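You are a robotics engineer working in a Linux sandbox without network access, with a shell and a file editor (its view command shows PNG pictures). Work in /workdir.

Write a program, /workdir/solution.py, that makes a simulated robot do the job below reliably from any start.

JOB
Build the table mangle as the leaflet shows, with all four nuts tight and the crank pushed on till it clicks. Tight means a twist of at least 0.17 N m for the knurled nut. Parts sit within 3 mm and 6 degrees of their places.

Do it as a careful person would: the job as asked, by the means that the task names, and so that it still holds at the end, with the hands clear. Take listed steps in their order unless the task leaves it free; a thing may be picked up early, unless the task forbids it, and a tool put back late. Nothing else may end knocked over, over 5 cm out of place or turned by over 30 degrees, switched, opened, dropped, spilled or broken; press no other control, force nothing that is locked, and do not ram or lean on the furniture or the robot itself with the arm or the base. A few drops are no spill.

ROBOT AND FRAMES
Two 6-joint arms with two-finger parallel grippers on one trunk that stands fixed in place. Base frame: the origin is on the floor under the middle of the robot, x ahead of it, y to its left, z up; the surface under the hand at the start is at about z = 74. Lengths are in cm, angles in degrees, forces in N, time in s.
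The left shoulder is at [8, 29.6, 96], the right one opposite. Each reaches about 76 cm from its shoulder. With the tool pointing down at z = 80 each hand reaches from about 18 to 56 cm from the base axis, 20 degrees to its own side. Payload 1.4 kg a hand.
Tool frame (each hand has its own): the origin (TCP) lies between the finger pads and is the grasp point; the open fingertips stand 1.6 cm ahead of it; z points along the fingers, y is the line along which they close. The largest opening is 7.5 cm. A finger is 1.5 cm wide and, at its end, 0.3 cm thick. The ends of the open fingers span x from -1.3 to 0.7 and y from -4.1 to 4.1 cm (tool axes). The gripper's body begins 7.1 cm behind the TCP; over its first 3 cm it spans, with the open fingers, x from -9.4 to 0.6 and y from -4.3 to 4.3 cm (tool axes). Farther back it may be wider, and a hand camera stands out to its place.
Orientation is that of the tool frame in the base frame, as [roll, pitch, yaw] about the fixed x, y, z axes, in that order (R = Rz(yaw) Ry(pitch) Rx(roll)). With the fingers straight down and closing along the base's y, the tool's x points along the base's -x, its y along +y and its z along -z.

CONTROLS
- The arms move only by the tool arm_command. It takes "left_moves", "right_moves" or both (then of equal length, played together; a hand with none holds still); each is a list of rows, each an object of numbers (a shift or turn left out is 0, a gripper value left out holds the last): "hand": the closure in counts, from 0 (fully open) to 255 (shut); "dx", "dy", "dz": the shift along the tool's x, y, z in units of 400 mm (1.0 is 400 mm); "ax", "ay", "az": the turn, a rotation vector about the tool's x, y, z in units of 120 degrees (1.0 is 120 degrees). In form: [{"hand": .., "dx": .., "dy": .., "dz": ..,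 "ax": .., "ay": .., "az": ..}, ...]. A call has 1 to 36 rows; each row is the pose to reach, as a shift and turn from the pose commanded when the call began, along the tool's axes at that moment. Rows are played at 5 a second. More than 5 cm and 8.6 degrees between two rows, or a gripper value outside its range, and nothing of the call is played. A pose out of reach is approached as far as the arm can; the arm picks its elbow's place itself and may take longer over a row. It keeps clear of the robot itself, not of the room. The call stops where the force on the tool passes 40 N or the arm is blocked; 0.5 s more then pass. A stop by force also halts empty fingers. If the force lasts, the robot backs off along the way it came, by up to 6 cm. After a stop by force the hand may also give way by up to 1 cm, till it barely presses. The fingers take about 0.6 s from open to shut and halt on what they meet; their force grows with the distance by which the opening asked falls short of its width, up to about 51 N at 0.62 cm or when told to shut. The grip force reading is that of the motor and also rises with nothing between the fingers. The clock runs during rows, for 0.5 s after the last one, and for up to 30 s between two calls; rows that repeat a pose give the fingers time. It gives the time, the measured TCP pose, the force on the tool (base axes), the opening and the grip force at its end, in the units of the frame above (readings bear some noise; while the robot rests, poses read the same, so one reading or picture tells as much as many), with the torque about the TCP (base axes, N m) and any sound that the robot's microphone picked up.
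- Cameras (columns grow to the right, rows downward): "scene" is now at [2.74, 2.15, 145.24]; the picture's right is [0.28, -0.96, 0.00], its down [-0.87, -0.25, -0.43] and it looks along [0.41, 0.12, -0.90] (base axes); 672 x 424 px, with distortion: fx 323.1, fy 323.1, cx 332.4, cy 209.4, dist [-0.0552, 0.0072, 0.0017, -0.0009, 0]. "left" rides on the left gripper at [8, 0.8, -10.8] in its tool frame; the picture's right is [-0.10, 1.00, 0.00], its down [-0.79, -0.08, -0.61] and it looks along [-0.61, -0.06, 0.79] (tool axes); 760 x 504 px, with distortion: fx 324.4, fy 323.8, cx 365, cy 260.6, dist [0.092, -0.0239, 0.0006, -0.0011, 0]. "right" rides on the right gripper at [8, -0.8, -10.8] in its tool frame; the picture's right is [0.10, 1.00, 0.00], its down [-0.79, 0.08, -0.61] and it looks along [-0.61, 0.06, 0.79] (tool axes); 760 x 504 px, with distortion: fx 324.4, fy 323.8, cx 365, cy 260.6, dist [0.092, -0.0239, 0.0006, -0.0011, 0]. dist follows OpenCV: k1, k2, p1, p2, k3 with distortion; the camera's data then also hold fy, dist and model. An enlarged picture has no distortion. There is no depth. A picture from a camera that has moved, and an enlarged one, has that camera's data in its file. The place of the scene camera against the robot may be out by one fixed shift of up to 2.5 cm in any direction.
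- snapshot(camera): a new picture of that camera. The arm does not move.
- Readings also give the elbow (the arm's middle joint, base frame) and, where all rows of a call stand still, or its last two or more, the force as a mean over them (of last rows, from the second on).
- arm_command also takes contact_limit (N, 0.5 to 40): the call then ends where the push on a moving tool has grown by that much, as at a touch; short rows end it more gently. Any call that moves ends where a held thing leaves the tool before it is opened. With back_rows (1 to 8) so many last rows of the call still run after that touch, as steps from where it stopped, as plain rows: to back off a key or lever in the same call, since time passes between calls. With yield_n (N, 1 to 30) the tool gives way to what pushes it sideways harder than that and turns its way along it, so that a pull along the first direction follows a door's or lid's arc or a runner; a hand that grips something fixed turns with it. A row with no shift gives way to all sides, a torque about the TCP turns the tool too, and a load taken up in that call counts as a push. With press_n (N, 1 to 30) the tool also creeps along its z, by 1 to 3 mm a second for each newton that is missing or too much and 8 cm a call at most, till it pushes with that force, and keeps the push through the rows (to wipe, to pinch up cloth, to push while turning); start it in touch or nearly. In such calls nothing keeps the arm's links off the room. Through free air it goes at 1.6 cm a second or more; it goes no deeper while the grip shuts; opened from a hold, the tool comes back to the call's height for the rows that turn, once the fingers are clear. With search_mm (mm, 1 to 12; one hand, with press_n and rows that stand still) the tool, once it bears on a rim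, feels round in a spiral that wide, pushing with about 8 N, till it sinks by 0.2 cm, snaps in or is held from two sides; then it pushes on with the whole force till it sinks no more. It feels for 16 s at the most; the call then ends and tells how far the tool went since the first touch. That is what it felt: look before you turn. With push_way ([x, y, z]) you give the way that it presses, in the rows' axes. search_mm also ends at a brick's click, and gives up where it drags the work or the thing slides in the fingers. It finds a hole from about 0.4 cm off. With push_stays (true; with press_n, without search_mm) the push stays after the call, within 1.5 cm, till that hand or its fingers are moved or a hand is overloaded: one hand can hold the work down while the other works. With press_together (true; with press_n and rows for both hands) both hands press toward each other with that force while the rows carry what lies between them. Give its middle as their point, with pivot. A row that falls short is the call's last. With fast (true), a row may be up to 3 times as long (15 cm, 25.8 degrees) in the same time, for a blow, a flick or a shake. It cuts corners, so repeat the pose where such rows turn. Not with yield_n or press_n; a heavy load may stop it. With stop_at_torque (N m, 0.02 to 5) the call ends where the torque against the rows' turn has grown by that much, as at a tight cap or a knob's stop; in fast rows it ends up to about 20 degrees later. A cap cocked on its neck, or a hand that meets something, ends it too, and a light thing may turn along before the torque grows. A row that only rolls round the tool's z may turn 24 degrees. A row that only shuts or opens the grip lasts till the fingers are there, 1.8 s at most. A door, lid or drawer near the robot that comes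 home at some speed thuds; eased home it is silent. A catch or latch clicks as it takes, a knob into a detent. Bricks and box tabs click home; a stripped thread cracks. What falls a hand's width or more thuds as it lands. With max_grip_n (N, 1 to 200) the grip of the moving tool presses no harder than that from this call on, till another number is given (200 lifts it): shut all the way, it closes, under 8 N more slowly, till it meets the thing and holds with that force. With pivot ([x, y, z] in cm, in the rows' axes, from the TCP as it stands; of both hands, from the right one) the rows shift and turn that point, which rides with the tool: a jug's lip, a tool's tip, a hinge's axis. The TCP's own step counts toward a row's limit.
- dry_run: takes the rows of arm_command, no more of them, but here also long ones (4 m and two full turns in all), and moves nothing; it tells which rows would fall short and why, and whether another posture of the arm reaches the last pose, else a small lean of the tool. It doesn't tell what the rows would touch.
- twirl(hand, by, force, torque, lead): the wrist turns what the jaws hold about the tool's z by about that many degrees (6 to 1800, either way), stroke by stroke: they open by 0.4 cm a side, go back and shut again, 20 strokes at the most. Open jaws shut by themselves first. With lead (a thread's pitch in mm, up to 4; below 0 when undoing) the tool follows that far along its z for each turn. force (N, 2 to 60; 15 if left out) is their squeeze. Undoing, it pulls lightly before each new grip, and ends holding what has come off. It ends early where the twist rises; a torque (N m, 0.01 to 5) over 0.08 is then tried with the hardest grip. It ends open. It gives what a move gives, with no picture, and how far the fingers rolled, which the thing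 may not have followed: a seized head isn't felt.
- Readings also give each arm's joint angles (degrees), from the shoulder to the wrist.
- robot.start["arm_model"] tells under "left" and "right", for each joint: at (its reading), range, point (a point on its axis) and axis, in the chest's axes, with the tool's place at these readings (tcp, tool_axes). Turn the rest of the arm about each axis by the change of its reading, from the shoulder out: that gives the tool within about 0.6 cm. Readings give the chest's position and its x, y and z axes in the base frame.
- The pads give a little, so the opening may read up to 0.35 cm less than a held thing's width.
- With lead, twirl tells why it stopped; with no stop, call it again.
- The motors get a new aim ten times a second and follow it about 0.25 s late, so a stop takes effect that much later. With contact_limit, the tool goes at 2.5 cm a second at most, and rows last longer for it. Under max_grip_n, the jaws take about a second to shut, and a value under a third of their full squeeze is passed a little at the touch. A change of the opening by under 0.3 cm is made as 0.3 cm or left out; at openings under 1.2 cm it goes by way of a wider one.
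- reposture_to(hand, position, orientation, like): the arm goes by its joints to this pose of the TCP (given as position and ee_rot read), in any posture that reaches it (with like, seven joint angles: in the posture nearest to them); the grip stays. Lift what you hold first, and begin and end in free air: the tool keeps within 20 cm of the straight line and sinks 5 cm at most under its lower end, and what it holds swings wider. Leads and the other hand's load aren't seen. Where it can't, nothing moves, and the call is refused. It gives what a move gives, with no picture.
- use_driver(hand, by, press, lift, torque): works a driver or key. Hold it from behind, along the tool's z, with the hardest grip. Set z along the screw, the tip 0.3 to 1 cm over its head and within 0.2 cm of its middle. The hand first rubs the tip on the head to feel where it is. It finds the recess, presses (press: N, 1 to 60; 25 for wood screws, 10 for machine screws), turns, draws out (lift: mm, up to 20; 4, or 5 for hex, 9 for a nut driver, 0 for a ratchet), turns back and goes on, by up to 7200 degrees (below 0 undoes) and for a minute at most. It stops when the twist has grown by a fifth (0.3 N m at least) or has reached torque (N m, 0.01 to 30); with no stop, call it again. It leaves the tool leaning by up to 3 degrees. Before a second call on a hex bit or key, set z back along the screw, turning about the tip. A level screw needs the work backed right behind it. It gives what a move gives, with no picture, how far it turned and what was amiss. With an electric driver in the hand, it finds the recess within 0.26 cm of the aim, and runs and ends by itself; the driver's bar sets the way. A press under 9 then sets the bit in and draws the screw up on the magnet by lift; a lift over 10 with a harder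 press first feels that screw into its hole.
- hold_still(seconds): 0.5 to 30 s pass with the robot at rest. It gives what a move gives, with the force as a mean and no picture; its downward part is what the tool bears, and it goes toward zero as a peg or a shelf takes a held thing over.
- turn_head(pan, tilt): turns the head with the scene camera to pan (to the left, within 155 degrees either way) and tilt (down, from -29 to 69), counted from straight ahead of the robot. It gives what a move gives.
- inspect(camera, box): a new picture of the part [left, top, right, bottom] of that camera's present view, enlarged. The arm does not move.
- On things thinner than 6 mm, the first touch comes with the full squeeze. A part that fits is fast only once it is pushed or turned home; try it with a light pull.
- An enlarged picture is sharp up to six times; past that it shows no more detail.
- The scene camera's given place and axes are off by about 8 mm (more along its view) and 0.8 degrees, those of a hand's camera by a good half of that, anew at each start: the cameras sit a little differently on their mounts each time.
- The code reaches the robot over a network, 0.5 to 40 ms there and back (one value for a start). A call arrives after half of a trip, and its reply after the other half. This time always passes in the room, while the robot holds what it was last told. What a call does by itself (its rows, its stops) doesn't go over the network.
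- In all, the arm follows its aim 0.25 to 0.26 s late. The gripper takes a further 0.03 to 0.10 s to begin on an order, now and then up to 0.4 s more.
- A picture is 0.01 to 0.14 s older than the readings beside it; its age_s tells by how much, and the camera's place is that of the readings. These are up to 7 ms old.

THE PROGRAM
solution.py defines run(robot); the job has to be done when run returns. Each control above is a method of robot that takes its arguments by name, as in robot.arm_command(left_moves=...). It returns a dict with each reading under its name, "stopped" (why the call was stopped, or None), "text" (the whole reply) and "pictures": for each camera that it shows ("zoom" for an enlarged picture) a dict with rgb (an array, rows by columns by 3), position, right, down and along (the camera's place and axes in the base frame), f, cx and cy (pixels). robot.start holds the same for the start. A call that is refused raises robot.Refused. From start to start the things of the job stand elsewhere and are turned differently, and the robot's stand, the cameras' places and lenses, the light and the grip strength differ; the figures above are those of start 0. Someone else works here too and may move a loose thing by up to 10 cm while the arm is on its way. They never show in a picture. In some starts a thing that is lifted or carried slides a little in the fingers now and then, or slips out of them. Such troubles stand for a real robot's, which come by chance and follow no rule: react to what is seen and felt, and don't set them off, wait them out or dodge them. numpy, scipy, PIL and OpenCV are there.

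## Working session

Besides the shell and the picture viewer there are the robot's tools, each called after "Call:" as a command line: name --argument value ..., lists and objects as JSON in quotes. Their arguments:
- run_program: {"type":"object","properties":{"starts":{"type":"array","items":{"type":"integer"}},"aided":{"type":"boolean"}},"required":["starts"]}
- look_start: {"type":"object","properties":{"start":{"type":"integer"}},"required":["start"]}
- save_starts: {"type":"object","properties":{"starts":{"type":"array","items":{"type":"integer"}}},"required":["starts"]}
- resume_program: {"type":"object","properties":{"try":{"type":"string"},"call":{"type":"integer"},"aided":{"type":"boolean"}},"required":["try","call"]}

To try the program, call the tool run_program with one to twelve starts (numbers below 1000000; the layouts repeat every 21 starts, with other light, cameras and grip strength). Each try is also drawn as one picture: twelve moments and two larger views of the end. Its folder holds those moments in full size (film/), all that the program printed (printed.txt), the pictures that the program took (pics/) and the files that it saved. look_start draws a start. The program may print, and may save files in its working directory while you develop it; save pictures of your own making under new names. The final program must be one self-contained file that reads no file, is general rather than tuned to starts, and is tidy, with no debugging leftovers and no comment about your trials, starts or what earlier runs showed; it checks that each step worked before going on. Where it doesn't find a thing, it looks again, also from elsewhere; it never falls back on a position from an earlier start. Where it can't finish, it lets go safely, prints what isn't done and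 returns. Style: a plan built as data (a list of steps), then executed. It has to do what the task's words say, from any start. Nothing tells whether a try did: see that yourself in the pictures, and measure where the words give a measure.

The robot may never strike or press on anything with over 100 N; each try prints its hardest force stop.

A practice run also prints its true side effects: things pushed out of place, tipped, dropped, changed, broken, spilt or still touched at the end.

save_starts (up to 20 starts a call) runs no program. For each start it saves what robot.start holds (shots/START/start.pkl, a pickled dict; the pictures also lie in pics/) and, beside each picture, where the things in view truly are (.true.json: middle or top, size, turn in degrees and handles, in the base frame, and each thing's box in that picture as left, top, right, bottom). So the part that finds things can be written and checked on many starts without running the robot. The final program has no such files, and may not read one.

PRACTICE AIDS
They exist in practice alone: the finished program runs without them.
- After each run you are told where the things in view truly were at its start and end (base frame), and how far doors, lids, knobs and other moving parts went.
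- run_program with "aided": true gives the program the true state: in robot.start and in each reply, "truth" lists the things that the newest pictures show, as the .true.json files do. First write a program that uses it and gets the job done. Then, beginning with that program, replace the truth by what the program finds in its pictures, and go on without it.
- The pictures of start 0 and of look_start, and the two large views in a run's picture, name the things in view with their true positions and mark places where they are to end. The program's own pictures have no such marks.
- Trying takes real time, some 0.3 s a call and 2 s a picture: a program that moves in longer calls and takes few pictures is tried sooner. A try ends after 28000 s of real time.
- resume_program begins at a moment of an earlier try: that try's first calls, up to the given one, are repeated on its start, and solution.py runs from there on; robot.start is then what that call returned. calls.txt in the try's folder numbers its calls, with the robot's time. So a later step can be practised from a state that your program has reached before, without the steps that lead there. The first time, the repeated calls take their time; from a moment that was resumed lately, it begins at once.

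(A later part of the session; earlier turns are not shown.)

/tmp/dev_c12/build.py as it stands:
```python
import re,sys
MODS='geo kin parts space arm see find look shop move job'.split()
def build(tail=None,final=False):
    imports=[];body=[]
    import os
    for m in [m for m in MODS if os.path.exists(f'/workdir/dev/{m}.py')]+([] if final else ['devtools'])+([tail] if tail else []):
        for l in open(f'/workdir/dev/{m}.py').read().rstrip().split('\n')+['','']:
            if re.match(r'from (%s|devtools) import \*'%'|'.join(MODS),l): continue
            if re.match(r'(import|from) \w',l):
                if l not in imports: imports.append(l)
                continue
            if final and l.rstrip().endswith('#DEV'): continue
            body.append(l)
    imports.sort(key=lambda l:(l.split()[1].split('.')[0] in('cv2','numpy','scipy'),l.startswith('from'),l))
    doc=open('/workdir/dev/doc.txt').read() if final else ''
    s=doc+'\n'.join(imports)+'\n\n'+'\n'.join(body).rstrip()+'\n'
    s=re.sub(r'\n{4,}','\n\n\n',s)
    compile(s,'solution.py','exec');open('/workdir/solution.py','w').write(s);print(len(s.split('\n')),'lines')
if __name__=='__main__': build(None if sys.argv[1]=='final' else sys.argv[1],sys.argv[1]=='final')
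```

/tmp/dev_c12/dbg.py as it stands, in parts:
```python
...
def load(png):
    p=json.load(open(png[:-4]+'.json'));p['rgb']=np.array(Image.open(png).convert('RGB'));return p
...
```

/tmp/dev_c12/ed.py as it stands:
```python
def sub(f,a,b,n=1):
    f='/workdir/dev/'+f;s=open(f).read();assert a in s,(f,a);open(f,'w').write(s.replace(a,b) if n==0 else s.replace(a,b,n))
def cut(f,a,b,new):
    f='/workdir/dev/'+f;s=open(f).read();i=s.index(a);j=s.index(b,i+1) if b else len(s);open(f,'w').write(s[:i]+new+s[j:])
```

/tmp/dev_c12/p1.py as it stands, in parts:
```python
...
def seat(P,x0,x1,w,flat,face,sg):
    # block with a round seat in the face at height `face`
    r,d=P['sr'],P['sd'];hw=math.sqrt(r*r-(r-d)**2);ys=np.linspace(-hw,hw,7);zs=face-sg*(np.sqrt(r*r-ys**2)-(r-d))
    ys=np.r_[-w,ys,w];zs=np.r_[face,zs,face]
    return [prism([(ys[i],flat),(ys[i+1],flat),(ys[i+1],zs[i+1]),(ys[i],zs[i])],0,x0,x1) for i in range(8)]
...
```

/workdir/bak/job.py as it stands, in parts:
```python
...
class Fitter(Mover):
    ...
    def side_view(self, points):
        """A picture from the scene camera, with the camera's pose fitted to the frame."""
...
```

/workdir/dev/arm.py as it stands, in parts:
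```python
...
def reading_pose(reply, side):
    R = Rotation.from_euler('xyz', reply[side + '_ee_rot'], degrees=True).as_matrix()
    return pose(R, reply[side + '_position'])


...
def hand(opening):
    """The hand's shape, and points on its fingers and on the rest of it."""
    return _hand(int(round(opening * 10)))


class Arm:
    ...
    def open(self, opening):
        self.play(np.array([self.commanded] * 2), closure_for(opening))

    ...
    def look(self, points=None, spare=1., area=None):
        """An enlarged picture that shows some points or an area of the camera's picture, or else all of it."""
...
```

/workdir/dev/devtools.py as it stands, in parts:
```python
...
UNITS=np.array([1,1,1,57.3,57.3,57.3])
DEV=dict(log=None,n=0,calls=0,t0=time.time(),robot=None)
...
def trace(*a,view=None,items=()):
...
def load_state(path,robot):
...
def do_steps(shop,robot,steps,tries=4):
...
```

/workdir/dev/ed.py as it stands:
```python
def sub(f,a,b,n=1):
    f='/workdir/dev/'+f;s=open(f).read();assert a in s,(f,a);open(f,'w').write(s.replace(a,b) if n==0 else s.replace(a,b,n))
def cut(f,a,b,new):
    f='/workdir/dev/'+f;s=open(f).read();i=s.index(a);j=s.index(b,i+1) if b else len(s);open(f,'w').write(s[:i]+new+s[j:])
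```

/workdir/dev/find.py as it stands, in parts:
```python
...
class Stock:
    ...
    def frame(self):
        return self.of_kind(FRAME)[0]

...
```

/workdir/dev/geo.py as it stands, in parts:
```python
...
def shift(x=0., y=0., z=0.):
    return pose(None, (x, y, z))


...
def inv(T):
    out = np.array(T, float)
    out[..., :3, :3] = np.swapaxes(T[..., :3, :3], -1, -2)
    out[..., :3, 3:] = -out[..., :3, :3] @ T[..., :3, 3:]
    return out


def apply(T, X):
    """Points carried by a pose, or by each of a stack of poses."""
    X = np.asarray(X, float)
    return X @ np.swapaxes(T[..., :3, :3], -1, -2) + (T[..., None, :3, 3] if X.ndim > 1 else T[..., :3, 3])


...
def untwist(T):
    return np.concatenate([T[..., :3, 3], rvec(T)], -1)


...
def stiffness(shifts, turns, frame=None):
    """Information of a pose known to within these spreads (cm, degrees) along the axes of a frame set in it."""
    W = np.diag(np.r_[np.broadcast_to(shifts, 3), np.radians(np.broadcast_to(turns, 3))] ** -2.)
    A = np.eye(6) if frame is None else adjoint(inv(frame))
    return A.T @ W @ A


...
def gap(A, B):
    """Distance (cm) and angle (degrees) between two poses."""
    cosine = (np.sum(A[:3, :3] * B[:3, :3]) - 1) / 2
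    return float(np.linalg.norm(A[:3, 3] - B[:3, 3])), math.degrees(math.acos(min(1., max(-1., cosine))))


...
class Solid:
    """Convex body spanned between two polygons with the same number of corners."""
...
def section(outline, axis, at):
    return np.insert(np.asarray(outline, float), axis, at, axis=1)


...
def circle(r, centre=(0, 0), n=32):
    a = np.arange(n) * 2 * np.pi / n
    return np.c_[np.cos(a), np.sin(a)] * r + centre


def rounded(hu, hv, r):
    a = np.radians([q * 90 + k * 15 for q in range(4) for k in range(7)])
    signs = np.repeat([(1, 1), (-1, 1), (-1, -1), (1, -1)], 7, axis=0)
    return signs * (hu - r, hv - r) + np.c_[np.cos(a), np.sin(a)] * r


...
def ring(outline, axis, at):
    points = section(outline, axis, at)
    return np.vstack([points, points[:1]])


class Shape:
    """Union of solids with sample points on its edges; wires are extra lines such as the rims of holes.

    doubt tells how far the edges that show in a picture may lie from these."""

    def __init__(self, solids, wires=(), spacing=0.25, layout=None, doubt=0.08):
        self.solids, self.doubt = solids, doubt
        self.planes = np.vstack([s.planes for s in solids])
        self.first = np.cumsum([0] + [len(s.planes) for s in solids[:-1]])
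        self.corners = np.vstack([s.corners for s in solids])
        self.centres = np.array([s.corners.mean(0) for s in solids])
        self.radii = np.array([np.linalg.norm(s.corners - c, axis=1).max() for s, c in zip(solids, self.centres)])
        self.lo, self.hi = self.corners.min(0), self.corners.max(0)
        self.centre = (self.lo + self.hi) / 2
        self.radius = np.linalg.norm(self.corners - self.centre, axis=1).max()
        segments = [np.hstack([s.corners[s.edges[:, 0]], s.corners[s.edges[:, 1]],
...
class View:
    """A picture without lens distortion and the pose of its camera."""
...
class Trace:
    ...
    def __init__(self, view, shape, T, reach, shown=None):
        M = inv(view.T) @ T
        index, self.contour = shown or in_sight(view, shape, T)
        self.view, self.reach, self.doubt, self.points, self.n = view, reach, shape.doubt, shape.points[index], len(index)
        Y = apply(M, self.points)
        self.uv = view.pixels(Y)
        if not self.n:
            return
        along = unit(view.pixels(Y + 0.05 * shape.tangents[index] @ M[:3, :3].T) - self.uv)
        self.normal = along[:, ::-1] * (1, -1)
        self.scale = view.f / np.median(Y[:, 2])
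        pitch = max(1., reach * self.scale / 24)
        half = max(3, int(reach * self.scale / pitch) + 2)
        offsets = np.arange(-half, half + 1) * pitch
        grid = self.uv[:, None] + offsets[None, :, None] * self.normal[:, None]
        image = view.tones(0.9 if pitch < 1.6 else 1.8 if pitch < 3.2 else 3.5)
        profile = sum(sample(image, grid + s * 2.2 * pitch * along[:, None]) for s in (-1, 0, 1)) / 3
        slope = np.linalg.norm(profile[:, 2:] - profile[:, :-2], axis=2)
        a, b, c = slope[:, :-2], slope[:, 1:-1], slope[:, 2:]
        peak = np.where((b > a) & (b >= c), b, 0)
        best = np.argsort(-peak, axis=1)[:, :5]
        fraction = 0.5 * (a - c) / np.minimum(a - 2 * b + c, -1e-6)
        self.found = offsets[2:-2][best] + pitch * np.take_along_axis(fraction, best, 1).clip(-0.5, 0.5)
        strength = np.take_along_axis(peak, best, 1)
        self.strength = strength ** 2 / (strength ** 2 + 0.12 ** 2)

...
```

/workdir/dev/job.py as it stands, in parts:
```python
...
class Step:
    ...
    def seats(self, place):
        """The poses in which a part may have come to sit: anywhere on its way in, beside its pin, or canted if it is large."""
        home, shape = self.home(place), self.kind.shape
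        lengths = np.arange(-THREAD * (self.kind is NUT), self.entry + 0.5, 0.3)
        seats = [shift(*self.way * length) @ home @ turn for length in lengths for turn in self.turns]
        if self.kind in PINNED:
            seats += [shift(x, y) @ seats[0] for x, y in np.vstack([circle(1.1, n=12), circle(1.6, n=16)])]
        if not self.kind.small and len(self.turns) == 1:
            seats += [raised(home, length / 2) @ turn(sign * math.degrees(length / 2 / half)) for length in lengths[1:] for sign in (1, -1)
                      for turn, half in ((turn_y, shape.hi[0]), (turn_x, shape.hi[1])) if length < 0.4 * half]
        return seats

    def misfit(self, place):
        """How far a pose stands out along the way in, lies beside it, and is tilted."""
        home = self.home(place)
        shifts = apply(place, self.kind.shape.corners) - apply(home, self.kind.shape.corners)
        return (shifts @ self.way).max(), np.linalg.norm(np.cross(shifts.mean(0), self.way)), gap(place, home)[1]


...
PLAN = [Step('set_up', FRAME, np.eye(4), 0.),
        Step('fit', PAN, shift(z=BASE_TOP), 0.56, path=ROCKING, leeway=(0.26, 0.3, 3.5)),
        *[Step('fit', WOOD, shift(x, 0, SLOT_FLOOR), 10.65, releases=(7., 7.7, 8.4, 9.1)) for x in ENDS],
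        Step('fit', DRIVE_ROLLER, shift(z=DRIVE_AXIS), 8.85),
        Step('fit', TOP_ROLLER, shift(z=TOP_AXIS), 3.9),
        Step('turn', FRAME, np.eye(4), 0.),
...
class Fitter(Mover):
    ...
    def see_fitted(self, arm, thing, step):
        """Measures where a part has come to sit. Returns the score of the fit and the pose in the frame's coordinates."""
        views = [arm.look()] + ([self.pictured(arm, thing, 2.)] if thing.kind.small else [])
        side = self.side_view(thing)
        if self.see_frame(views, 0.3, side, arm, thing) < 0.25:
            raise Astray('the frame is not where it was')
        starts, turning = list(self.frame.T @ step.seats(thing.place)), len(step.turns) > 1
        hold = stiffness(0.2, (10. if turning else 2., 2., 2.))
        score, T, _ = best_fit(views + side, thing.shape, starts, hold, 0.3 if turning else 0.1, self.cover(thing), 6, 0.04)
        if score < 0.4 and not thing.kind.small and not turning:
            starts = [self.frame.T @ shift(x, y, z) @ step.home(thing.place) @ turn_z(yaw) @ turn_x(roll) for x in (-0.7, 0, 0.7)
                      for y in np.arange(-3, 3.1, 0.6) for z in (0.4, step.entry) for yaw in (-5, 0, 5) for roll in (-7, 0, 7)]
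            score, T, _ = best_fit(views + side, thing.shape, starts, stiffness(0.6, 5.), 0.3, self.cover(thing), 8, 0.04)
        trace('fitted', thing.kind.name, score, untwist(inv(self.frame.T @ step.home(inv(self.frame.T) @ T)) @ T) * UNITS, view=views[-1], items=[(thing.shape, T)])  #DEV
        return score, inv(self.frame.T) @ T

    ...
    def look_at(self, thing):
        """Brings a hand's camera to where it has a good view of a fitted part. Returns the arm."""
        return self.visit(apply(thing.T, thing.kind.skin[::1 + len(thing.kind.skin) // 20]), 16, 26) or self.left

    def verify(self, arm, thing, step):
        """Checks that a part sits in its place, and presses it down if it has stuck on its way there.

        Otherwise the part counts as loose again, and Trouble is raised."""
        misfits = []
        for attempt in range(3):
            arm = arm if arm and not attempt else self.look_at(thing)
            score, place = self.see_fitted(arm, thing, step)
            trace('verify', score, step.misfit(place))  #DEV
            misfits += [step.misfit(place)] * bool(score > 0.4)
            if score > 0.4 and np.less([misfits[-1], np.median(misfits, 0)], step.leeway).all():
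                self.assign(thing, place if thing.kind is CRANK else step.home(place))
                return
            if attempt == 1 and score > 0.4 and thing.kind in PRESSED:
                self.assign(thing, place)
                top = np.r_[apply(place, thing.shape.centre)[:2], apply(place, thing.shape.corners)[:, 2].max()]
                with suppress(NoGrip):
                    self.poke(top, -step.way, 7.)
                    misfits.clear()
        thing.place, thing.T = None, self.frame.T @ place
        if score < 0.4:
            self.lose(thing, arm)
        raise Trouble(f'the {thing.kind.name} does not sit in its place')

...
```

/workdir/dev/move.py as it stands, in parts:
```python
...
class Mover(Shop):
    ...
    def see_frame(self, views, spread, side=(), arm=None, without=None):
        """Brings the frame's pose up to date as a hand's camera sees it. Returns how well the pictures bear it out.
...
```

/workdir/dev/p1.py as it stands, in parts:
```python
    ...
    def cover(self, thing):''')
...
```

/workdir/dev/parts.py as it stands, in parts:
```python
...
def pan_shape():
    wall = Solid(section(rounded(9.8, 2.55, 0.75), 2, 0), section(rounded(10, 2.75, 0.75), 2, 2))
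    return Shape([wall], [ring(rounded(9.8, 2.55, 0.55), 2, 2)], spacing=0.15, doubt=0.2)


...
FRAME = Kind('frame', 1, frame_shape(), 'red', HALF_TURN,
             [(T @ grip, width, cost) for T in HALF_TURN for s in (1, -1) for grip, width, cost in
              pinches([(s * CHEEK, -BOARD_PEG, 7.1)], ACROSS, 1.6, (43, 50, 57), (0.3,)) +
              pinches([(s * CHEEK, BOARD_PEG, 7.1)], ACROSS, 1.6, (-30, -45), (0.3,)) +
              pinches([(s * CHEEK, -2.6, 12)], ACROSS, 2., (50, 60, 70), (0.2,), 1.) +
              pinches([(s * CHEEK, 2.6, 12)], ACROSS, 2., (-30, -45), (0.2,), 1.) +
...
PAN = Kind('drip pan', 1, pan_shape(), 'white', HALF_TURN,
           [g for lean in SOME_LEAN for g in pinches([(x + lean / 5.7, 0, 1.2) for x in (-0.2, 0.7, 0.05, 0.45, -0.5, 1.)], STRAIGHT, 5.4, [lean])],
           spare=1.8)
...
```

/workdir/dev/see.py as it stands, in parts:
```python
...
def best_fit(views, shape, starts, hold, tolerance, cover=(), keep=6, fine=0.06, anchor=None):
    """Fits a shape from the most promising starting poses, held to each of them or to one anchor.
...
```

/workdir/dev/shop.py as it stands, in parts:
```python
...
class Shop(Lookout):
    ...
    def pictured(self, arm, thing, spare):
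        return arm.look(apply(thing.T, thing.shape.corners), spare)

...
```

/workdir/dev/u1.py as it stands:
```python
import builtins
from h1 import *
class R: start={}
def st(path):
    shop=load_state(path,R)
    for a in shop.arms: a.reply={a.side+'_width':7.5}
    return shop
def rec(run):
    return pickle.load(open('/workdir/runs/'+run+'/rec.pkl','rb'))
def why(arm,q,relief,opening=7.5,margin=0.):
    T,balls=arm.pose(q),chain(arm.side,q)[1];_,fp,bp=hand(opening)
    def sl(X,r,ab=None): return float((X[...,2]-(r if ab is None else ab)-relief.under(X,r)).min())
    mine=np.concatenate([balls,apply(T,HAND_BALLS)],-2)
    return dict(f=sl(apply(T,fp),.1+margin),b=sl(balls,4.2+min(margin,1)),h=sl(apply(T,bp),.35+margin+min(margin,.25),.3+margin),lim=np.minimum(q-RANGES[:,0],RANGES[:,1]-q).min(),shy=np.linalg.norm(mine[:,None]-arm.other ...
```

```bash
cd /workdir/dev; export PYTHONPATH=.:$PYTHONPATH; python3 - <<'E'
from ed import *
sub('geo.py','''    doubt tells how far the edges that show in a picture may lie from these."""

    def __init__(self, solids, wires=(), spacing=0.25, layout=None, doubt=0.08):
        self.solids, self.doubt = solids, doubt''','''    doubt tells how far the edges that show in a picture may lie from these.
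    bloom moves them toward the brighter side, as blur makes a pale thing look larger than it is."""

    def __init__(self, solids, wires=(), spacing=0.25, layout=None, doubt=0.08, bloom=0.):
        self.solids, self.doubt, self.bloom = solids, doubt, bloom''')
sub('geo.py','''        a, b, c = slope[:, :-2], slope[:, 1:-1], slope[:, 2:]
        peak = np.where((b > a) & (b >= c), b, 0)
''','''        lit = slope * np.exp(shape.bloom * profile[:, 1:-1, 0])
        a, b, c = lit[:, :-2], lit[:, 1:-1], lit[:, 2:]
        peak = np.where((b > a) & (b >= c), slope[:, 1:-1], 0)
''')
E
cat > w4.py <<'E'
from u1 import *
from multiprocessing import Pool
import geo
data=pickle.load(open('/tmp/pan2.pkl','rb'))
def mk(m):
    v=View(dict(rgb=m['rgb'],f=m['f'],cx=m['c'][0],cy=m['c'][1],right=m['T'][:3,0],down=m['T'][:3,1],along=m['T'][:3,2],position=m['T'][:3,3]),m['T'])
    v.cover=[(hand(m['width'])[0],m['tool'],.12)] if m['tool'] is not None else []
    return v
def shape(a0,b0,a1,b1,w,bloom,r0=.65,r1=.8):
    wall=Solid(section(rounded(a0,b0,r0),2,0),section(rounded(a1,b1,r1),2,2))
    return Shape([wall],[ring(rounded(a1-w,b1-w,r1-w),2,2)] if w else [],spacing=.15,doubt=.2,bloom=bloom)
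VAR=[shape(9.9,2.65,10,2.75,.2,g) for g in (0.5,1,1.6,2.2)]
step=PLAN[1]
BAD={('044_start22',292),('044_start26',232),('044_start26',236),('044_start28',261),('044_start38',293),('046_start21',365)}
def label(d):
    if (d[0],d[1]) in BAD: return 'BAD'
    if d[0] in('044_start38','046_start21','047_start49') or d[0]=='044_start23' and d[1]<440 or d[0]=='047_start44' and d[1]<540 or d[0]=='049_start49' and 700<d[1]<900: return ' ? '
    return ' ok'
def ev(d):
    home=d[5];F=home@inv(step.place);out=[]
    views=[mk(d[4]),mk(d[6])]
    for S in VAR:
        starts=list(F@step.seats(inv(F)@home));cover=[(FRAME.shape,F,.05)]
        sc,T,_=best_fit(views,S,starts,stiffness(.2,2.),.1,cover,6,.04)
        s0=best_fit(views,S,[home],stiffness((.1,.1,.03),(.2,.1,.6)),.07,cover,6,.04)[0]
        o=untwist(inv(home)@T)*UNITS
        out.append('%.2f %.2f r%4.1f m%5.2f'%(s0,sc,o[3],step.misfit(inv(F)@T)[0]))
    return '%s %4d %s| '%(d[0][:3]+d[0][-3:],d[1],label(d))+' | '.join(out)
if __name__=='__main__':
    with Pool(2) as P:
        for l in sorted(P.imap(ev,data),key=lambda l:l[12:15]): print(l,flush=True)
E
time OMP_NUM_THREADS=1 OPENBLAS_NUM_THREADS=1 timeout 560 python3 w4.py
```

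```text
044t23  401  ? | 0.16 0.33 r-0.2 m 0.75 | 0.16 0.31 r-0.1 m 0.71 | 0.16 0.30 r-0.1 m 0.69 | 0.16 0.29 r-0.2 m 0.70
044t23  405  ? | 0.12 0.43 r-0.2 m 1.04 | 0.13 0.39 r-0.1 m 1.02 | 0.14 0.35 r-0.1 m 0.75 | 0.16 0.36 r-1.0 m 0.78
044t23  409  ? | 0.13 0.39 r 0.4 m 0.95 | 0.15 0.35 r-0.0 m 0.65 | 0.16 0.32 r 0.0 m 0.64 | 0.18 0.35 r-0.6 m 0.96
044t38  199  ? | 0.32 0.47 r 3.1 m 0.37 | 0.33 0.49 r-0.4 m 0.53 | 0.34 0.48 r-0.4 m 0.60 | 0.33 0.45 r-0.3 m 0.51
044t38  203  ? | 0.30 0.46 r 3.1 m 0.38 | 0.31 0.45 r 4.1 m 0.42 | 0.30 0.43 r 4.2 m 0.43 | 0.28 0.41 r 4.3 m 0.42
044t38  207  ? | 0.30 0.46 r 3.1 m 0.36 | 0.30 0.43 r 3.8 m 0.37 | 0.29 0.41 r 4.1 m 0.35 | 0.28 0.40 r 4.2 m 0.35
044t38  238  ? | 0.47 0.53 r 3.5 m 0.44 | 0.51 0.56 r 0.3 m 0.05 | 0.51 0.55 r 0.3 m 0.06 | 0.49 0.52 r 0.1 m 0.01
044t38  242  ? | 0.33 0.55 r 6.6 m 0.70 | 0.36 0.54 r 6.4 m 0.69 | 0.36 0.51 r 6.5 m 0.62 | 0.35 0.47 r 6.4 m 0.58
044t38  246  ? | 0.42 0.60 r 6.5 m 0.62 | 0.43 0.57 r 6.8 m 0.58 | 0.43 0.52 r 6.6 m 0.60 | 0.41 0.49 r 6.5 m 0.58
046t21  314  ? | 0.51 0.52 r 0.5 m 0.17 | 0.52 0.53 r 0.3 m-0.01 | 0.50 0.53 r 0.3 m-0.03 | 0.47 0.52 r 0.1 m-0.05
046t21  318  ? | 0.43 0.54 r 5.8 m 0.61 | 0.45 0.54 r 5.5 m 0.56 | 0.47 0.51 r 3.5 m 0.33 | 0.45 0.45 r 3.1 m 0.37
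046t21  322  ? | 0.52 0.62 r 3.8 m 0.42 | 0.54 0.61 r 3.5 m 0.38 | 0.53 0.60 r 3.4 m 0.37 | 0.55 0.56 r 0.3 m 0.01
047t44  492  ? | 0.15 0.29 r-0.0 m 1.10 | 0.15 0.28 r-0.2 m 1.12 | 0.15 0.28 r-0.2 m 1.13 | 0.15 0.28 r-0.3 m 1.14
047t44  496  ? | 0.23 0.23 r-0.4 m 1.03 | 0.22 0.25 r-0.5 m 1.02 | 0.22 0.26 r-0.4 m 0.99 | 0.21 0.26 r-0.3 m 0.97
047t44  500  ? | 0.19 0.35 r 0.4 m 1.07 | 0.19 0.38 r 1.1 m 1.08 | 0.19 0.38 r 1.2 m 1.03 | 0.20 0.38 r 1.4 m 1.01
047t49  427  ? | 0.24 0.39 r-6.3 m 0.61 | 0.25 0.40 r-3.5 m 0.39 | 0.30 0.42 r-0.4 m 0.32 | 0.32 0.41 r-0.4 m 0.31
047t49  431  ? | 0.14 0.37 r-0.4 m 0.93 | 0.17 0.37 r 0.4 m 1.02 | 0.19 0.35 r 0.6 m 1.01 | 0.21 0.32 r 0.6 m 0.99
047t49  435  ? | 0.18 0.42 r 0.4 m 0.99 | 0.21 0.43 r 0.4 m 0.93 | 0.22 0.43 r 0.4 m 0.90 | 0.23 0.41 r 0.5 m 0.84
047t49  490  ? | 0.06 0.17 r-9.4 m 0.89 | 0.06 0.18 r-9.5 m 0.92 | 0.05 0.17 r-9.5 m 0.93 | 0.05 0.17 r-9.5 m 0.94
047t49  494  ? | 0.13 0.15 r-3.0 m 0.28 | 0.13 0.14 r-3.1 m 0.30 | 0.13 0.14 r-3.2 m 0.31 | 0.13 0.13 r-3.3 m 0.30
047t49  498  ? | 0.12 0.16 r 0.3 m 0.36 | 0.12 0.15 r 0.1 m 0.34 | 0.12 0.14 r-0.2 m 0.34 | 0.12 0.14 r 0.1 m 1.00
049t49  799  ? | 0.24 0.45 r 0.4 m 1.03 | 0.32 0.46 r 0.3 m 1.01 | 0.39 0.49 r 0.2 m 0.99 | 0.45 0.50 r 2.5 m 0.38
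049t49  803  ? | 0.32 0.50 r-0.0 m 0.75 | 0.35 0.54 r-0.3 m 0.76 | 0.39 0.53 r-0.5 m 0.78 | 0.39 0.51 r-0.6 m 0.82
049t49  807  ? | 0.21 0.41 r 0.2 m 0.63 | 0.21 0.42 r 3.6 m 0.54 | 0.23 0.41 r 3.5 m 0.51 | 0.24 0.39 r 3.3 m 0.51
043t30  550  ok| 0.51 0.55 r 3.2 m 0.26 | 0.54 0.56 r 0.4 m 0.15 | 0.55 0.57 r 2.5 m 0.22 | 0.54 0.58 r 2.5 m 0.21
043t33  282  ok| 0.54 0.54 r 0.0 m-0.00 | 0.55 0.57 r 0.1 m-0.03 | 0.53 0.58 r 0.2 m-0.04 | 0.50 0.57 r 0.2 m-0.04
043t37  251  ok| 0.60 0.61 r 0.7 m 0.05 | 0.59 0.62 r 0.7 m 0.03 | 0.55 0.60 r 0.6 m 0.01 | 0.51 0.56 r 0.5 m 0.00
044t23  442  ok| 0.61 0.60 r 0.6 m 0.08 | 0.61 0.62 r 0.4 m 0.02 | 0.57 0.60 r 0.0 m-0.04 | 0.53 0.57 r-0.1 m-0.06
044t27  238  ok| 0.63 0.63 r 0.3 m 0.02 | 0.60 0.62 r 0.1 m-0.01 | 0.56 0.59 r 0.2 m-0.02 | 0.51 0.56 r 0.3 m-0.02
044t31  336  ok| 0.53 0.58 r-3.2 m 0.25 | 0.54 0.59 r-2.6 m 0.19 | 0.52 0.57 r 0.1 m 0.03 | 0.49 0.57 r 0.1 m 0.02
044t40  321  ok| 0.59 0.62 r 0.4 m 0.12 | 0.62 0.61 r 0.5 m 0.08 | 0.60 0.62 r 0.5 m 0.03 | 0.57 0.61 r 0.2 m-0.03
045t38  208  ok| 0.61 0.62 r 3.1 m 0.31 | 0.63 0.64 r 0.2 m-0.01 | 0.59 0.63 r 0.3 m-0.01 | 0.54 0.59 r 0.4 m-0.01
046t24  314  ok| 0.59 0.60 r 0.1 m 0.11 | 0.60 0.59 r 0.2 m 0.13 | 0.58 0.60 r 0.2 m-0.03 | 0.52 0.58 r 0.5 m-0.02
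046t25  207  ok| 0.55 0.63 r 0.3 m 0.17 | 0.58 0.56 r 0.0 m 0.14 | 0.56 0.54 r 3.0 m 0.28 | 0.48 0.52 r 3.1 m 0.26
046t34  789  ok| 0.55 0.55 r 0.3 m 0.13 | 0.54 0.57 r 0.1 m-0.02 | 0.52 0.56 r 0.1 m-0.03 | 0.47 0.55 r 0.2 m-0.03
046t35  381  ok| 0.47 0.55 r 0.1 m 0.10 | 0.52 0.55 r 0.3 m 0.07 | 0.53 0.55 r 0.1 m 0.04 | 0.52 0.54 r 0.0 m 0.02
046t35  385  ok| 0.39 0.43 r-0.6 m 0.16 | 0.39 0.42 r-0.7 m 0.16 | 0.40 0.42 r 3.0 m 0.33 | 0.41 0.46 r 0.6 m 0.02
046t35  389  ok| 0.35 0.37 r 0.4 m 0.06 | 0.35 0.40 r 0.4 m 0.02 | 0.36 0.41 r 0.5 m 0.01 | 0.37 0.40 r 0.5 m 0.00
046t35  440  ok| 0.41 0.52 r 0.1 m 0.13 | 0.46 0.54 r 0.2 m 0.15 | 0.47 0.51 r 2.9 m 0.25 | 0.47 0.50 r 2.8 m 0.22
046t35  444  ok| 0.51 0.60 r-0.3 m 0.36 | 0.58 0.62 r-0.3 m 0.37 | 0.62 0.63 r-2.2 m 0.19 | 0.63 0.63 r 0.4 m 0.05
046t35  448  ok| 0.38 0.39 r 0.6 m 0.07 | 0.40 0.44 r 0.8 m 0.03 | 0.40 0.45 r 0.8 m 0.01 | 0.39 0.45 r 0.8 m 0.02
046t35  488  ok| 0.37 0.49 r-0.0 m 0.12 | 0.42 0.51 r 0.2 m 0.14 | 0.44 0.48 r 0.3 m 0.16 | 0.45 0.46 r 2.9 m 0.22
046t35  492  ok| 0.41 0.44 r-0.6 m 0.16 | 0.44 0.46 r 5.8 m 0.53 | 0.44 0.48 r 0.6 m 0.04 | 0.43 0.49 r 0.7 m 0.02
046t35  496  ok| 0.36 0.41 r 3.1 m 0.39 | 0.38 0.43 r 5.3 m 0.50 | 0.40 0.46 r 0.6 m 0.03 | 0.40 0.45 r 0.6 m 0.00
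046t35  533  ok| 0.39 0.49 r 0.2 m 0.14 | 0.45 0.49 r 0.3 m 0.19 | 0.48 0.51 r 0.3 m 0.13 | 0.48 0.50 r 0.3 m 0.11
046t35  537  ok| 0.38 0.50 r-0.2 m 0.33 | 0.43 0.50 r-0.1 m 0.29 | 0.44 0.50 r-0.5 m 0.04 | 0.44 0.51 r-0.5 m 0.05
046t35  541  ok| 0.43 0.49 r 0.0 m 0.16 | 0.48 0.51 r 0.7 m 0.54 | 0.53 0.55 r-0.3 m 0.05 | 0.54 0.55 r-0.5 m 0.05
046t35  579  ok| 0.42 0.55 r 0.1 m 0.17 | 0.48 0.55 r 0.2 m 0.18 | 0.50 0.52 r 0.1 m 0.18 | 0.49 0.50 r-0.3 m-0.02
046t36  333  ok| 0.43 0.56 r 0.4 m 0.09 | 0.48 0.54 r 0.1 m 0.11 | 0.49 0.49 r 0.3 m 0.39 | 0.46 0.47 r-0.0 m 0.40
046t39  272  ok| 0.58 0.61 r 0.8 m 0.18 | 0.61 0.61 r 0.3 m 0.01 | 0.59 0.62 r 0.2 m-0.01 | 0.55 0.61 r 0.1 m-0.02
047t42  404  ok| 0.54 0.55 r-0.1 m 0.01 | 0.55 0.56 r-0.1 m-0.02 | 0.53 0.57 r-0.0 m-0.03 | 0.51 0.56 r 0.1 m-0.03
047t43  348  ok| 0.56 0.56 r 0.2 m 0.01 | 0.58 0.60 r 0.4 m-0.03 | 0.58 0.63 r 0.5 m-0.01 | 0.55 0.63 r 0.6 m 0.00
047t44  541  ok| 0.60 0.61 r 0.9 m 0.16 | 0.61 0.62 r 0.0 m 0.03 | 0.60 0.61 r-0.0 m 0.00 | 0.56 0.58 r-0.1 m-0.00
047t44  545  ok| 0.44 0.52 r 0.3 m 0.21 | 0.48 0.48 r-0.0 m 0.07 | 0.49 0.49 r-0.2 m-0.00 | 0.48 0.50 r-0.3 m 0.00
047t46  243  ok| 0.59 0.63 r-3.0 m 0.25 | 0.60 0.61 r 0.3 m 0.01 | 0.57 0.61 r 0.3 m-0.00 | 0.52 0.60 r 0.3 m-0.02
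047t48  403  ok| 0.59 0.60 r 0.2 m 0.03 | 0.60 0.63 r 0.0 m 0.01 | 0.58 0.64 r-0.2 m 0.00 | 0.55 0.63 r-0.2 m 0.00
047t56  386  ok| 0.56 0.59 r 0.1 m 0.06 | 0.57 0.59 r 0.0 m 0.04 | 0.56 0.59 r-0.0 m-0.02 | 0.54 0.58 r 0.1 m-0.03
047t60  235  ok| 0.62 0.66 r 0.1 m-0.01 | 0.61 0.68 r 0.0 m-0.02 | 0.58 0.67 r-0.0 m-0.02 | 0.54 0.65 r 0.2 m-0.02
048t44  445  ok| 0.57 0.57 r-0.3 m 0.03 | 0.57 0.57 r-0.3 m 0.03 | 0.55 0.57 r-0.2 m 0.03 | 0.52 0.55 r-0.2 m 0.07
049t49  409  ok| 0.42 0.49 r 0.7 m 0.24 | 0.50 0.51 r 0.4 m 0.16 | 0.53 0.53 r 0.1 m 0.08 | 0.53 0.54 r 0.4 m-0.00
049t49  413  ok| 0.41 0.53 r 5.8 m 0.57 | 0.41 0.52 r 5.7 m 0.52 | 0.43 0.50 r 3.6 m 0.41 | 0.45 0.45 r-0.6 m 0.40
049t49  417  ok| 0.45 0.56 r 3.5 m 0.32 | 0.49 0.55 r 3.2 m 0.29 | 0.49 0.52 r 2.9 m 0.28 | 0.49 0.52 r 0.6 m 0.01
049t49  542  ok| 0.38 0.46 r 0.3 m 0.21 | 0.47 0.46 r 0.2 m 0.21 | 0.52 0.52 r 0.0 m 0.04 | 0.51 0.53 r 0.1 m 0.01
049t49  546  ok| 0.43 0.53 r 0.4 m 0.13 | 0.47 0.51 r-0.5 m 0.10 | 0.50 0.53 r-0.9 m 0.06 | 0.50 0.54 r-1.0 m 0.05
049t49  550  ok| 0.40 0.60 r 3.3 m 0.27 | 0.53 0.63 r-0.2 m 0.21 | 0.58 0.63 r-0.7 m 0.30 | 0.60 0.60 r-0.8 m 0.31
049t49  650  ok| 0.43 0.45 r-0.3 m 0.05 | 0.46 0.47 r-0.1 m 0.03 | 0.46 0.48 r 0.0 m 0.00 | 0.43 0.46 r 0.0 m-0.01
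049t49  654  ok| 0.42 0.55 r-3.9 m 0.43 | 0.43 0.55 r-3.9 m 0.35 | 0.46 0.50 r-3.3 m 0.40 | 0.49 0.47 r 0.6 m 0.33
049t49  658  ok| 0.46 0.57 r-3.8 m 0.39 | 0.49 0.55 r-3.4 m 0.35 | 0.48 0.52 r-3.3 m 0.33 | 0.50 0.48 r-2.9 m 0.32
049t49  977  ok| 0.48 0.48 r-0.5 m 0.05 | 0.50 0.50 r-0.3 m 0.01 | 0.49 0.51 r-0.1 m-0.05 | 0.46 0.50 r-0.1 m-0.06
049t49  981  ok| 0.42 0.48 r-6.0 m 0.56 | 0.43 0.48 r-5.7 m 0.55 | 0.46 0.45 r-3.6 m 0.39 | 0.47 0.48 r-0.7 m 0.04
049t49  985  ok| 0.42 0.52 r-3.2 m 0.36 | 0.44 0.52 r-3.2 m 0.34 | 0.43 0.48 r-3.2 m 0.32 | 0.45 0.45 r-0.2 m 0.07
044t22  292 BAD| 0.46 0.58 r 3.3 m 0.38 | 0.51 0.59 r 3.2 m 0.37 | 0.53 0.58 r 3.1 m 0.35 | 0.53 0.55 r 5.3 m 0.54
044t26  232 BAD| 0.40 0.59 r 0.4 m 0.33 | 0.48 0.62 r-3.4 m 0.29 | 0.53 0.65 r-3.4 m 0.29 | 0.55 0.64 r-3.3 m 0.29
044t26  236 BAD| 0.35 0.58 r-5.6 m 0.62 | 0.38 0.58 r-5.3 m 0.58 | 0.40 0.57 r-5.1 m 0.56 | 0.41 0.55 r-5.1 m 0.55
044t28  261 BAD| 0.23 0.58 r-0.3 m 0.56 | 0.25 0.59 r-0.0 m 0.47 | 0.27 0.59 r 0.1 m 0.46 | 0.30 0.58 r-0.1 m 0.48
044t38  293 BAD| 0.33 0.44 r-0.3 m 0.39 | 0.31 0.42 r-0.4 m 0.45 | 0.29 0.39 r-0.6 m 0.58 | 0.27 0.37 r-0.6 m 0.58
046t21  365 BAD| 0.26 0.47 r 0.3 m 0.55 | 0.34 0.48 r 0.1 m 0.37 | 0.40 0.49 r 0.0 m 0.36 | 0.42 0.48 r-0.3 m 0.36
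real	1m19.936s
user	2m33.131s
sys	0m0.409s
```

```bash
cd /workdir/dev; sed -n '/    def visit(/,/^    def /p' look.py find.py shop.py; sed -n '/^def picture_box/,/^def /p' *.py | head -24; sed -n 1,58p parts.py; sed -n 136,146p parts.py
```

```text
    def visit(self, points, near, far, arms=None):
        """Brings a hand's camera to where it looks down on some points. Returns the arm, or None."""
        middle = points.mean(0)
        for arm in arms or sorted(self.arms, key=lambda a: np.linalg.norm(middle - foot(a.side)) - 8 * (a is self.left)):
            for stretch in (1, 1.6):
                T, q = self.viewpoints(arm, points, near, far * stretch) if arm.held is None else ([], [])
                if len(T):
                    rays = (T @ arm.mount)[:, :3, 3] - middle
                    cost = (np.abs(unit(rays)[:, 2] - 0.82) * 200 + np.linalg.norm(rays, axis=1) * 2 +
                            np.abs(q - arm.q)[:, 3:].max(1) / 4)
                    self.go(arm, T[np.argmin(cost)], FULL_OPENING)
                    return arm
        return None

    def sweep(self, kinds, near=None, looks=10):
def picture_box(camera, Y, spare):
    """The part of a camera's picture that shows points given in its frame, with some centimetres to spare."""
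    Y = Y[Y[:, 2] > 1] if (Y[:, 2] > 1).any() else np.array([[0., 0, 1]])
    size = np.array(camera['rgb'].shape[1::-1], float)
    xy = (Y[:, :2] / Y[:, 2:]).clip(-1.3, 1.3)
    r2 = (xy ** 2).sum(1, keepdims=True)
    uv = xy * (1 + r2 * (camera['dist'][0] + r2 * camera['dist'][1])) * camera['f'] + (camera['cx'], camera['cy'])
    border = spare * camera['f'] / Y[:, 2:]
    lo, hi = (uv - border).min(0).clip(0, size), (uv + border).max(0).clip(0, size)
    half = size / 2 * np.clip(((hi - lo) / size).max(), 1 / 6, 1)
    middle = ((lo + hi) / 2).clip(half, size - half)
    return [int(v) for v in np.round(np.r_[middle - half, middle + half])]


def fit_errors(arms, sightings):
from kin import *
from functools import lru_cache, reduce

# ---------------------------------------------------------------- the parts

TABLE = 74.
CHEEK, STUD, BOARD_PEG = 12.5, 2.9, 7.
BASE_TOP, SLOT_FLOOR, BRACKET_TOP, POST_TOP, SPACER_TOP, STUD_TOP = 1.4, 5.6, 8.39, 16.25, 19.31, 21.4
HALF_TURN = [np.eye(4), turn_z(180)]


def frame_shape():
    solids = [prism(rounded(14.95, 7.43, 2), 2, 0.4, BASE_TOP, 'base')]
    for sx in (1, -1):
        x = sx * CHEEK
        solids.append(prism([(-6.16, BASE_TOP), (6.16, BASE_TOP), (4, SLOT_FLOOR), (-4, SLOT_FLOOR)], 0, x - 0.97, x + 0.97))
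        for sy in (1, -1):
            post = [(0.9, SLOT_FLOOR), (4, SLOT_FLOOR), (4, 15.84), (3.7, POST_TOP), (1.12, POST_TOP), (0.9, 15.86)]
            bracket = [(4, 3.67), (9.38, 7.78), (9.38, BRACKET_TOP), (4, BRACKET_TOP)]
            solids.append(prism(np.array(post) * (sy, 1), 0, x - 0.97, x + 0.97))
            solids.append(prism(np.array(bracket) * (sy, 1), 0, x - 0.78, x + 0.78))
            solids += rod(2, (x, sy * STUD), 0.65, POST_TOP, SPACER_TOP, 'spacer')
            solids += rod(2, (x, sy * STUD), 0.29, SPACER_TOP, STUD_TOP, 'stud', (0, 0.1))
            solids += rod(2, (x, sy * BOARD_PEG), 0.37, BRACKET_TOP, 9.89, 'peg', (0, 0.14))
    return Shape(solids, spacing=0.2)


def bearing_solids(back, face):
    """Block with two flanges and a round seat in one face."""
    r, depth = 0.83, 0.37
    ys = np.linspace(-1, 1, 7) * math.sqrt(r * r - (r - depth) ** 2)
    zs = np.r_[face, face - np.sign(face - back) * (np.sqrt(r * r - ys ** 2) - r + depth), face]
    solids = []
    for x0, x1, half in ((-1.07, 1.07, 0.79), (1.07, 1.47, 1.33), (-1.47, -1.07, 1.33)):
        y = np.r_[-half, ys, half]
        solids += [prism([(y[i], back), (y[i + 1], back), (y[i + 1], zs[i + 1]), (y[i], zs[i])], 0, x0, x1)
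                   for i in range(8)]
    return solids


def roller_shape(long_end):
    solids = rod(0, (0, 0), 2.5, -10.8, 10.8, 'body', (0.2, 0.2)) + rod(0, (0, 0), 0.8, -10.8, -14.4, 'shaft', (0, 0.12))
    if long_end:
        solids += rod(0, (0, 0), 0.8, 10.8, 15.1, 'shaft') + rod(0, (0, 0), 0.6, 15.1, 17.2, 'shaft', (0, 0.12))
    else:
        solids += rod(0, (0, 0), 0.8, 10.8, 14.4, 'shaft', (0, 0.12))
    return Shape(solids, [ring(circle(1.7), 0, s * 10.8) for s in (1, -1)], spacing=0.2)


def rail_shape():
    x = np.linspace(-11.4, 11.4, 17)
    arch = np.r_[np.c_[x, 3.8 - 2.93 * (x / 11.4) ** 2], [(11.4, 0), (-11.4, 0)]]
    solids = [box(s * 11.4, s * 13.8, -4.1, 4.1, 0, 0.76, 'plate') for s in (1, -1)] + [prism(arch, 1, -0.72, 0.72)]
    holes = [ring(circle(0.36, (a * CHEEK, b * STUD)), 2, 0.76) for a in (1, -1) for b in (1, -1)]
    return Shape(solids, holes, spacing=0.15)


def pan_shape():
              pinches([(s * CHEEK, 2.6, 12)], ACROSS, 2., (-30, -45), (0.2,), 1.) +
              pinches([(-CHEEK, s * 2.45, 12.2)], STRAIGHT, 3.1, (62,), (-0.4,), 1.5) +
              pinches([(-CHEEK, s * 2.45, 14.)], STRAIGHT, 3.1, (40,), (0.,), 2.) +
              pinches([(CHEEK, s * 2.45, 12)], STRAIGHT, 3.1, (-35, -45), (0.,), 1.5)], spare=1.1)
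PAN = Kind('drip pan', 1, pan_shape(), 'white', HALF_TURN,
           [g for lean in SOME_LEAN for g in pinches([(x + lean / 5.7, 0, 1.2) for x in (-0.2, 0.7, 0.05, 0.45, -0.5, 1.)], STRAIGHT, 5.4, [lean])],
           spare=1.8)
WOOD = Kind('wooden bearing', 2, Shape(bearing_solids(0, WOOD_HEIGHT), spacing=0.07), 'brown', HALF_TURN,
            pinches([(0, 0, 1.3), (0, 0, 1.65), (0, 0, 0.9)], ACROSS, 3., ANY_LEAN, (0.65, 1.)) +
            pinches([(1.1, 0, 1.1), (-1.1, 0, 1.1)], STRAIGHT, 2.8, ANY_LEAN, (0.65, 1.), 1.), BLOCK_UPS)
BRASS = Kind('brass bearing', 2, Shape(bearing_solids(3.03, 0.05) + rod(2, (0, 0), 0.46, 3.03, 4.23, bevel=(0, 0.12)), spacing=0.07),
```

```bash
cd /workdir/dev; export PYTHONPATH=.:$PYTHONPATH; python3 - <<'E'
from ed import *
sub('parts.py','''    wall = Solid(section(rounded(9.8, 2.55, 0.75), 2, 0), section(rounded(10, 2.75, 0.75), 2, 2))
    return Shape([wall], [ring(rounded(9.8, 2.55, 0.55), 2, 2)], spacing=0.15, doubt=0.2)''','''    wall = Solid(section(rounded(9.9, 2.65, 0.65), 2, 0), section(rounded(10, 2.75, 0.8), 2, 2))
    return Shape([wall], [ring(rounded(9.8, 2.55, 0.6), 2, 2)], spacing=0.15, doubt=0.2, bloom=2.)''')
sub('job.py','''if length < 0.4 * half]
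        return seats''','''if length < 0.4 * half]
        if self.path:
            seats += [shift(x, y) @ seat for seat in seats[2::3] for x, y in np.vstack([circle(0.5, n=8), circle(1., n=8)])]
        return seats''')
sub('job.py','''        views = [arm.look()] + ([self.pictured(arm, thing, 2.)] if thing.kind.small else [])
        side = self.side_view(thing)
        if self.see_frame(views, 0.3, side, arm, thing) < 0.25:''','''        views, corners = [arm.look()], thing.shape.corners
        if thing.kind.small:
            views.append(self.pictured(arm, thing, 2.))
        if thing.kind is PAN:
            views += [arm.look(apply(thing.T, corners[corners[:, 0] * end > 0]), 2.5) for end in (1, -1)]
        side = self.side_view(thing)
        if self.see_frame(views, 0.3, side, arm, thing) < 0.25:''')
sub('job.py','''        trace('fitted', thing.kind.name,''','''        if thing.kind is PAN:
            hold = stiffness((0.1, 0.1, 0.03), (0.2, 0.1, 0.6))
            flat = best_fit(views + side, thing.shape, starts[:0] + [self.frame.T @ step.home(thing.place)], hold, 0.07, self.cover(thing), fine=0.04)
            trace('pan', score, flat[0], untwist(inv(self.frame.T @ step.home(inv(self.frame.T) @ T)) @ T) * UNITS)  #DEV
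            score, T = flat[:2] if flat[0] > score - 0.04 else (score, T)
        trace('fitted', thing.kind.name,'''.replace('starts[:0] + ',''))
sub('job.py','''            arm = arm if arm and not attempt else self.look_at(thing)''','''            arm = arm if arm and not attempt and thing.kind is not PAN else self.look_at(thing)''')
E
python3 - <<'E'
from u1 import *
s=PLAN[1];S=s.seats(s.place);print(len(S))
for T in S[:16]: print(untwist(inv(s.place)@T)*UNITS)
E
grep -h "STATE 0 " ../runs/046_start{21,35,36}/log.txt ../runs/047_start49/log.txt ../runs/044_start{28,38}/log.txt; grep -n "least" shop.py
```

```text
96
[0. 0. 0. 0. 0. 0.]
[0.  0.  0.3 0.  0.  0. ]
[0.  0.  0.6 0.  0.  0. ]
[0.  0.  0.9 0.  0.  0. ]
[0.   0.   0.15 0.   0.86 0.  ]
[0.   0.   0.15 3.13 0.   0.  ]
[ 0.    0.    0.15  0.   -0.86  0.  ]
[ 0.    0.    0.15 -3.13  0.    0.  ]
[0.   0.   0.3  0.   1.72 0.  ]
[0.   0.   0.3  6.25 0.   0.  ]
[ 0.    0.    0.3   0.   -1.72  0.  ]
[ 0.    0.    0.3  -6.25  0.    0.  ]
[0.   0.   0.45 0.   2.58 0.  ]
[0.   0.   0.45 9.38 0.   0.  ]
[ 0.    0.    0.45  0.   -2.58  0.  ]
[ 0.    0.    0.45 -9.38  0.    0.  ]
c271 STATE 0 t=640 real=1144
c319 STATE 0 t=704 real=1181
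c291 STATE 0 t=737 real=1222
c343 STATE 0 t=726 real=1264
c227 STATE 0 t=485 real=780
c165 STATE 0 t=364 real=642
30:def least_score(kind):
86:    """The station, and the numbers of the arm, the turn and the grip, that cost least."""
192:        elif thing.score < least_score(kind):
217:        if len(in_sight(view, thing.shape, thing.T)[0]) > 40 and self.refine(thing, [view], 0.15) < least_score(kind):
219:            if self.refine(thing, [view], 0.7) < least_score(kind) + 0.1:
```

```bash
cd /workdir/dev; export PYTHONPATH=.:$PYTHONPATH; python3 - <<'E'
from ed import *
sub('job.py','''for seat in seats[2::3] for x, y in np.vstack([circle(0.5, n=8), circle(1., n=8)])]''','''for seat in seats if 0.25 < seat[2, 3] - home[2, 3] < 0.65
                      for x, y in np.vstack([circle(0.5, n=8), circle(1., n=8)])]''')
E
cat > e13.py <<'E'
from devtools import *
@guarded
def run(robot):
    def off(p):
        return gap(load_state(p,robot).left.commanded,reading_pose(robot.start,'left'))[0]
    p=min(('046_start35/state_0.pkl','047_start49/state_0.pkl'),key=off)
    shop=load_state(p,robot)
    do_steps(shop,robot,[1],6)
E
python3 build.py e13; sed -n 28,34p shop.py; sed -n '/    def take(/,/^    def see_held/p' shop.py
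```

```text
3464 lines


def least_score(kind):
    """How well a close picture has to bear out a thing of some kind."""
    return 0.2 if kind is SPRING else 0.28


    def take(self, arm, thing, grip, width):
        """Grips a thing after looking at it again, and lifts it."""
        kind = thing.kind
        arm.shunned.append(thing.T @ grip)
        self.go(arm, over(thing.T @ grip, 6), width + kind.spare)
        self.confirm(arm, thing)
        arm.reach(over(thing.T @ grip, 2.2))
        before, view = thing.T, self.pictured(arm, thing, 0.8)
        if len(in_sight(view, thing.shape, thing.T)[0]) > 40 and self.refine(thing, [view], 0.15) < least_score(kind):
            thing.T = before
            if self.refine(thing, [view], 0.7) < least_score(kind) + 0.1:
                thing.T = before
                arm.withdraw(over(arm.aim, 4))
                self.miss(thing, arm)
            arm.reach(over(thing.T @ grip, 2.2))
        if not arm.feel(thing.T @ grip) or gap(arm.T, thing.T @ grip)[0] > 0.6:
            arm.commanded = arm.measured
            arm.withdraw(over(arm.aim, 6))
            raise Trouble(f'the fingers met something on their way round the {kind.name}')
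        arm.close()
        trace('gripped', kind.name, arm['width'], arm['finger_force'], untwist(inv(thing.T @ grip) @ arm.T) * UNITS)  #DEV
        if abs(arm['width'] + 0.1 - width) > 0.4:
            arm.open(width + kind.spare)
            arm.withdraw(over(arm.aim, 6))
            raise Trouble(f'the fingers did not close on the {kind.name}')
        arm.shunned.pop()
        arm.held, arm.grip, arm.width, arm.in_hand = thing, grip, arm['width'], between_pads(inv(arm.T) @ thing.T, grip)
        arm.destination = arm.T
        arm.withdraw(over(arm.aim, 4))
        self.check_grip(arm)

    def hold_of(self, arm, slide, swing):
        """What is known of a held thing's pose: the pads fix it but for a slide and a swing between them."""
        return stiffness((slide, 0.04, slide), (0.6, swing, 0.6), inv(arm.in_hand))

    def see_held(self, arm, views, slide):
```

Call:
resume_program --try "047_start49" --call 343 --aided true

```text
start 49: the program ran to its end; ended at 817 s after 50 calls; force stops 0; side effects: none; picture: runs/050_start49/film.png
truly, at the start (base frame, cm): mangle frame middle [46.8, 14.6, 84.7], turned 167.0 degrees; drip pan middle [32.2, 58.0, 75.0], turned 18.0 degrees; drive roller middle [47.1, 35.9, 77.4], turned 92.0 degrees; top roller middle [45.4, 44.5, 77.4], turned -88.0 degrees; wooden bearing middle [54.7, -5.0, 75.1], turned -40.0 degrees; brass bearing middle [41.8, -10.4, 76.1], turned -25.0 degrees; coil spring middle [38.3, -29.7, 75.3], turned -132.0 degrees; feed board middle [34.5, -17.0, 74.6], turned -90.0 degrees; wooden bearing middle [43.0, -22.3, 75.1], turned -94.0 degrees; brass bearing middle [21.4, -23.9, 77.0], turned -59.0 degrees; coil spring middle [22.8, -36.2, 75.3], turned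 -87.0 degrees; feed board middle [48.5, -17.0, 74.6], turned -90.0 degrees; top rail middle [23.1, 26.4, 75.9], turned 87.0 degrees; knurled nut middle [18.7, 2.3, 74.8], turned 40.0 degrees; knurled nut middle [34.7, -44.5, 74.8], turned -56.0 degrees; knurled nut middle [42.9, -31.6, 74.8], turned 108.0 degrees
truly, at the end (base frame, cm): mangle frame middle [35.0, 13.2, 84.7], turned -142.0 degrees; drip pan middle [35.1, 13.1, 76.4], turned 38.0 degrees; drive roller middle [47.1, 35.9, 77.4], turned 92.0 degrees; top roller middle [45.4, 44.5, 77.4], turned -88.0 degrees; wooden bearing middle [54.7, -5.0, 75.1], turned -40.0 degrees; brass bearing middle [39.8, -18.5, 76.1], turned -26.0 degrees; coil spring middle [38.3, -29.7, 75.3], turned -132.0 degrees; feed board middle [34.5, -17.0, 74.6], turned -90.0 degrees; wooden bearing middle [43.0, -22.3, 75.1], turned -94.0 degrees; brass bearing middle [21.4, -23.9, 77.0], turned -59.0 degrees; coil spring middle [22.8, -36.2, 75.3], turned -87.0 degrees; feed board middle [48.5, -17.0, 74.6], turned -90.0 degrees; top rail middle [33.0, 69.8, 75.9], turned 0.0 degrees; knurled nut middle [18.7, 2.3, 74.8], turned 40.0 degrees; knurled nut middle [34.7, -44.5, 74.8], turned -56.0 degrees; knurled nut middle [42.9, -31.6, 74.8], turned 108.0 degrees
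```

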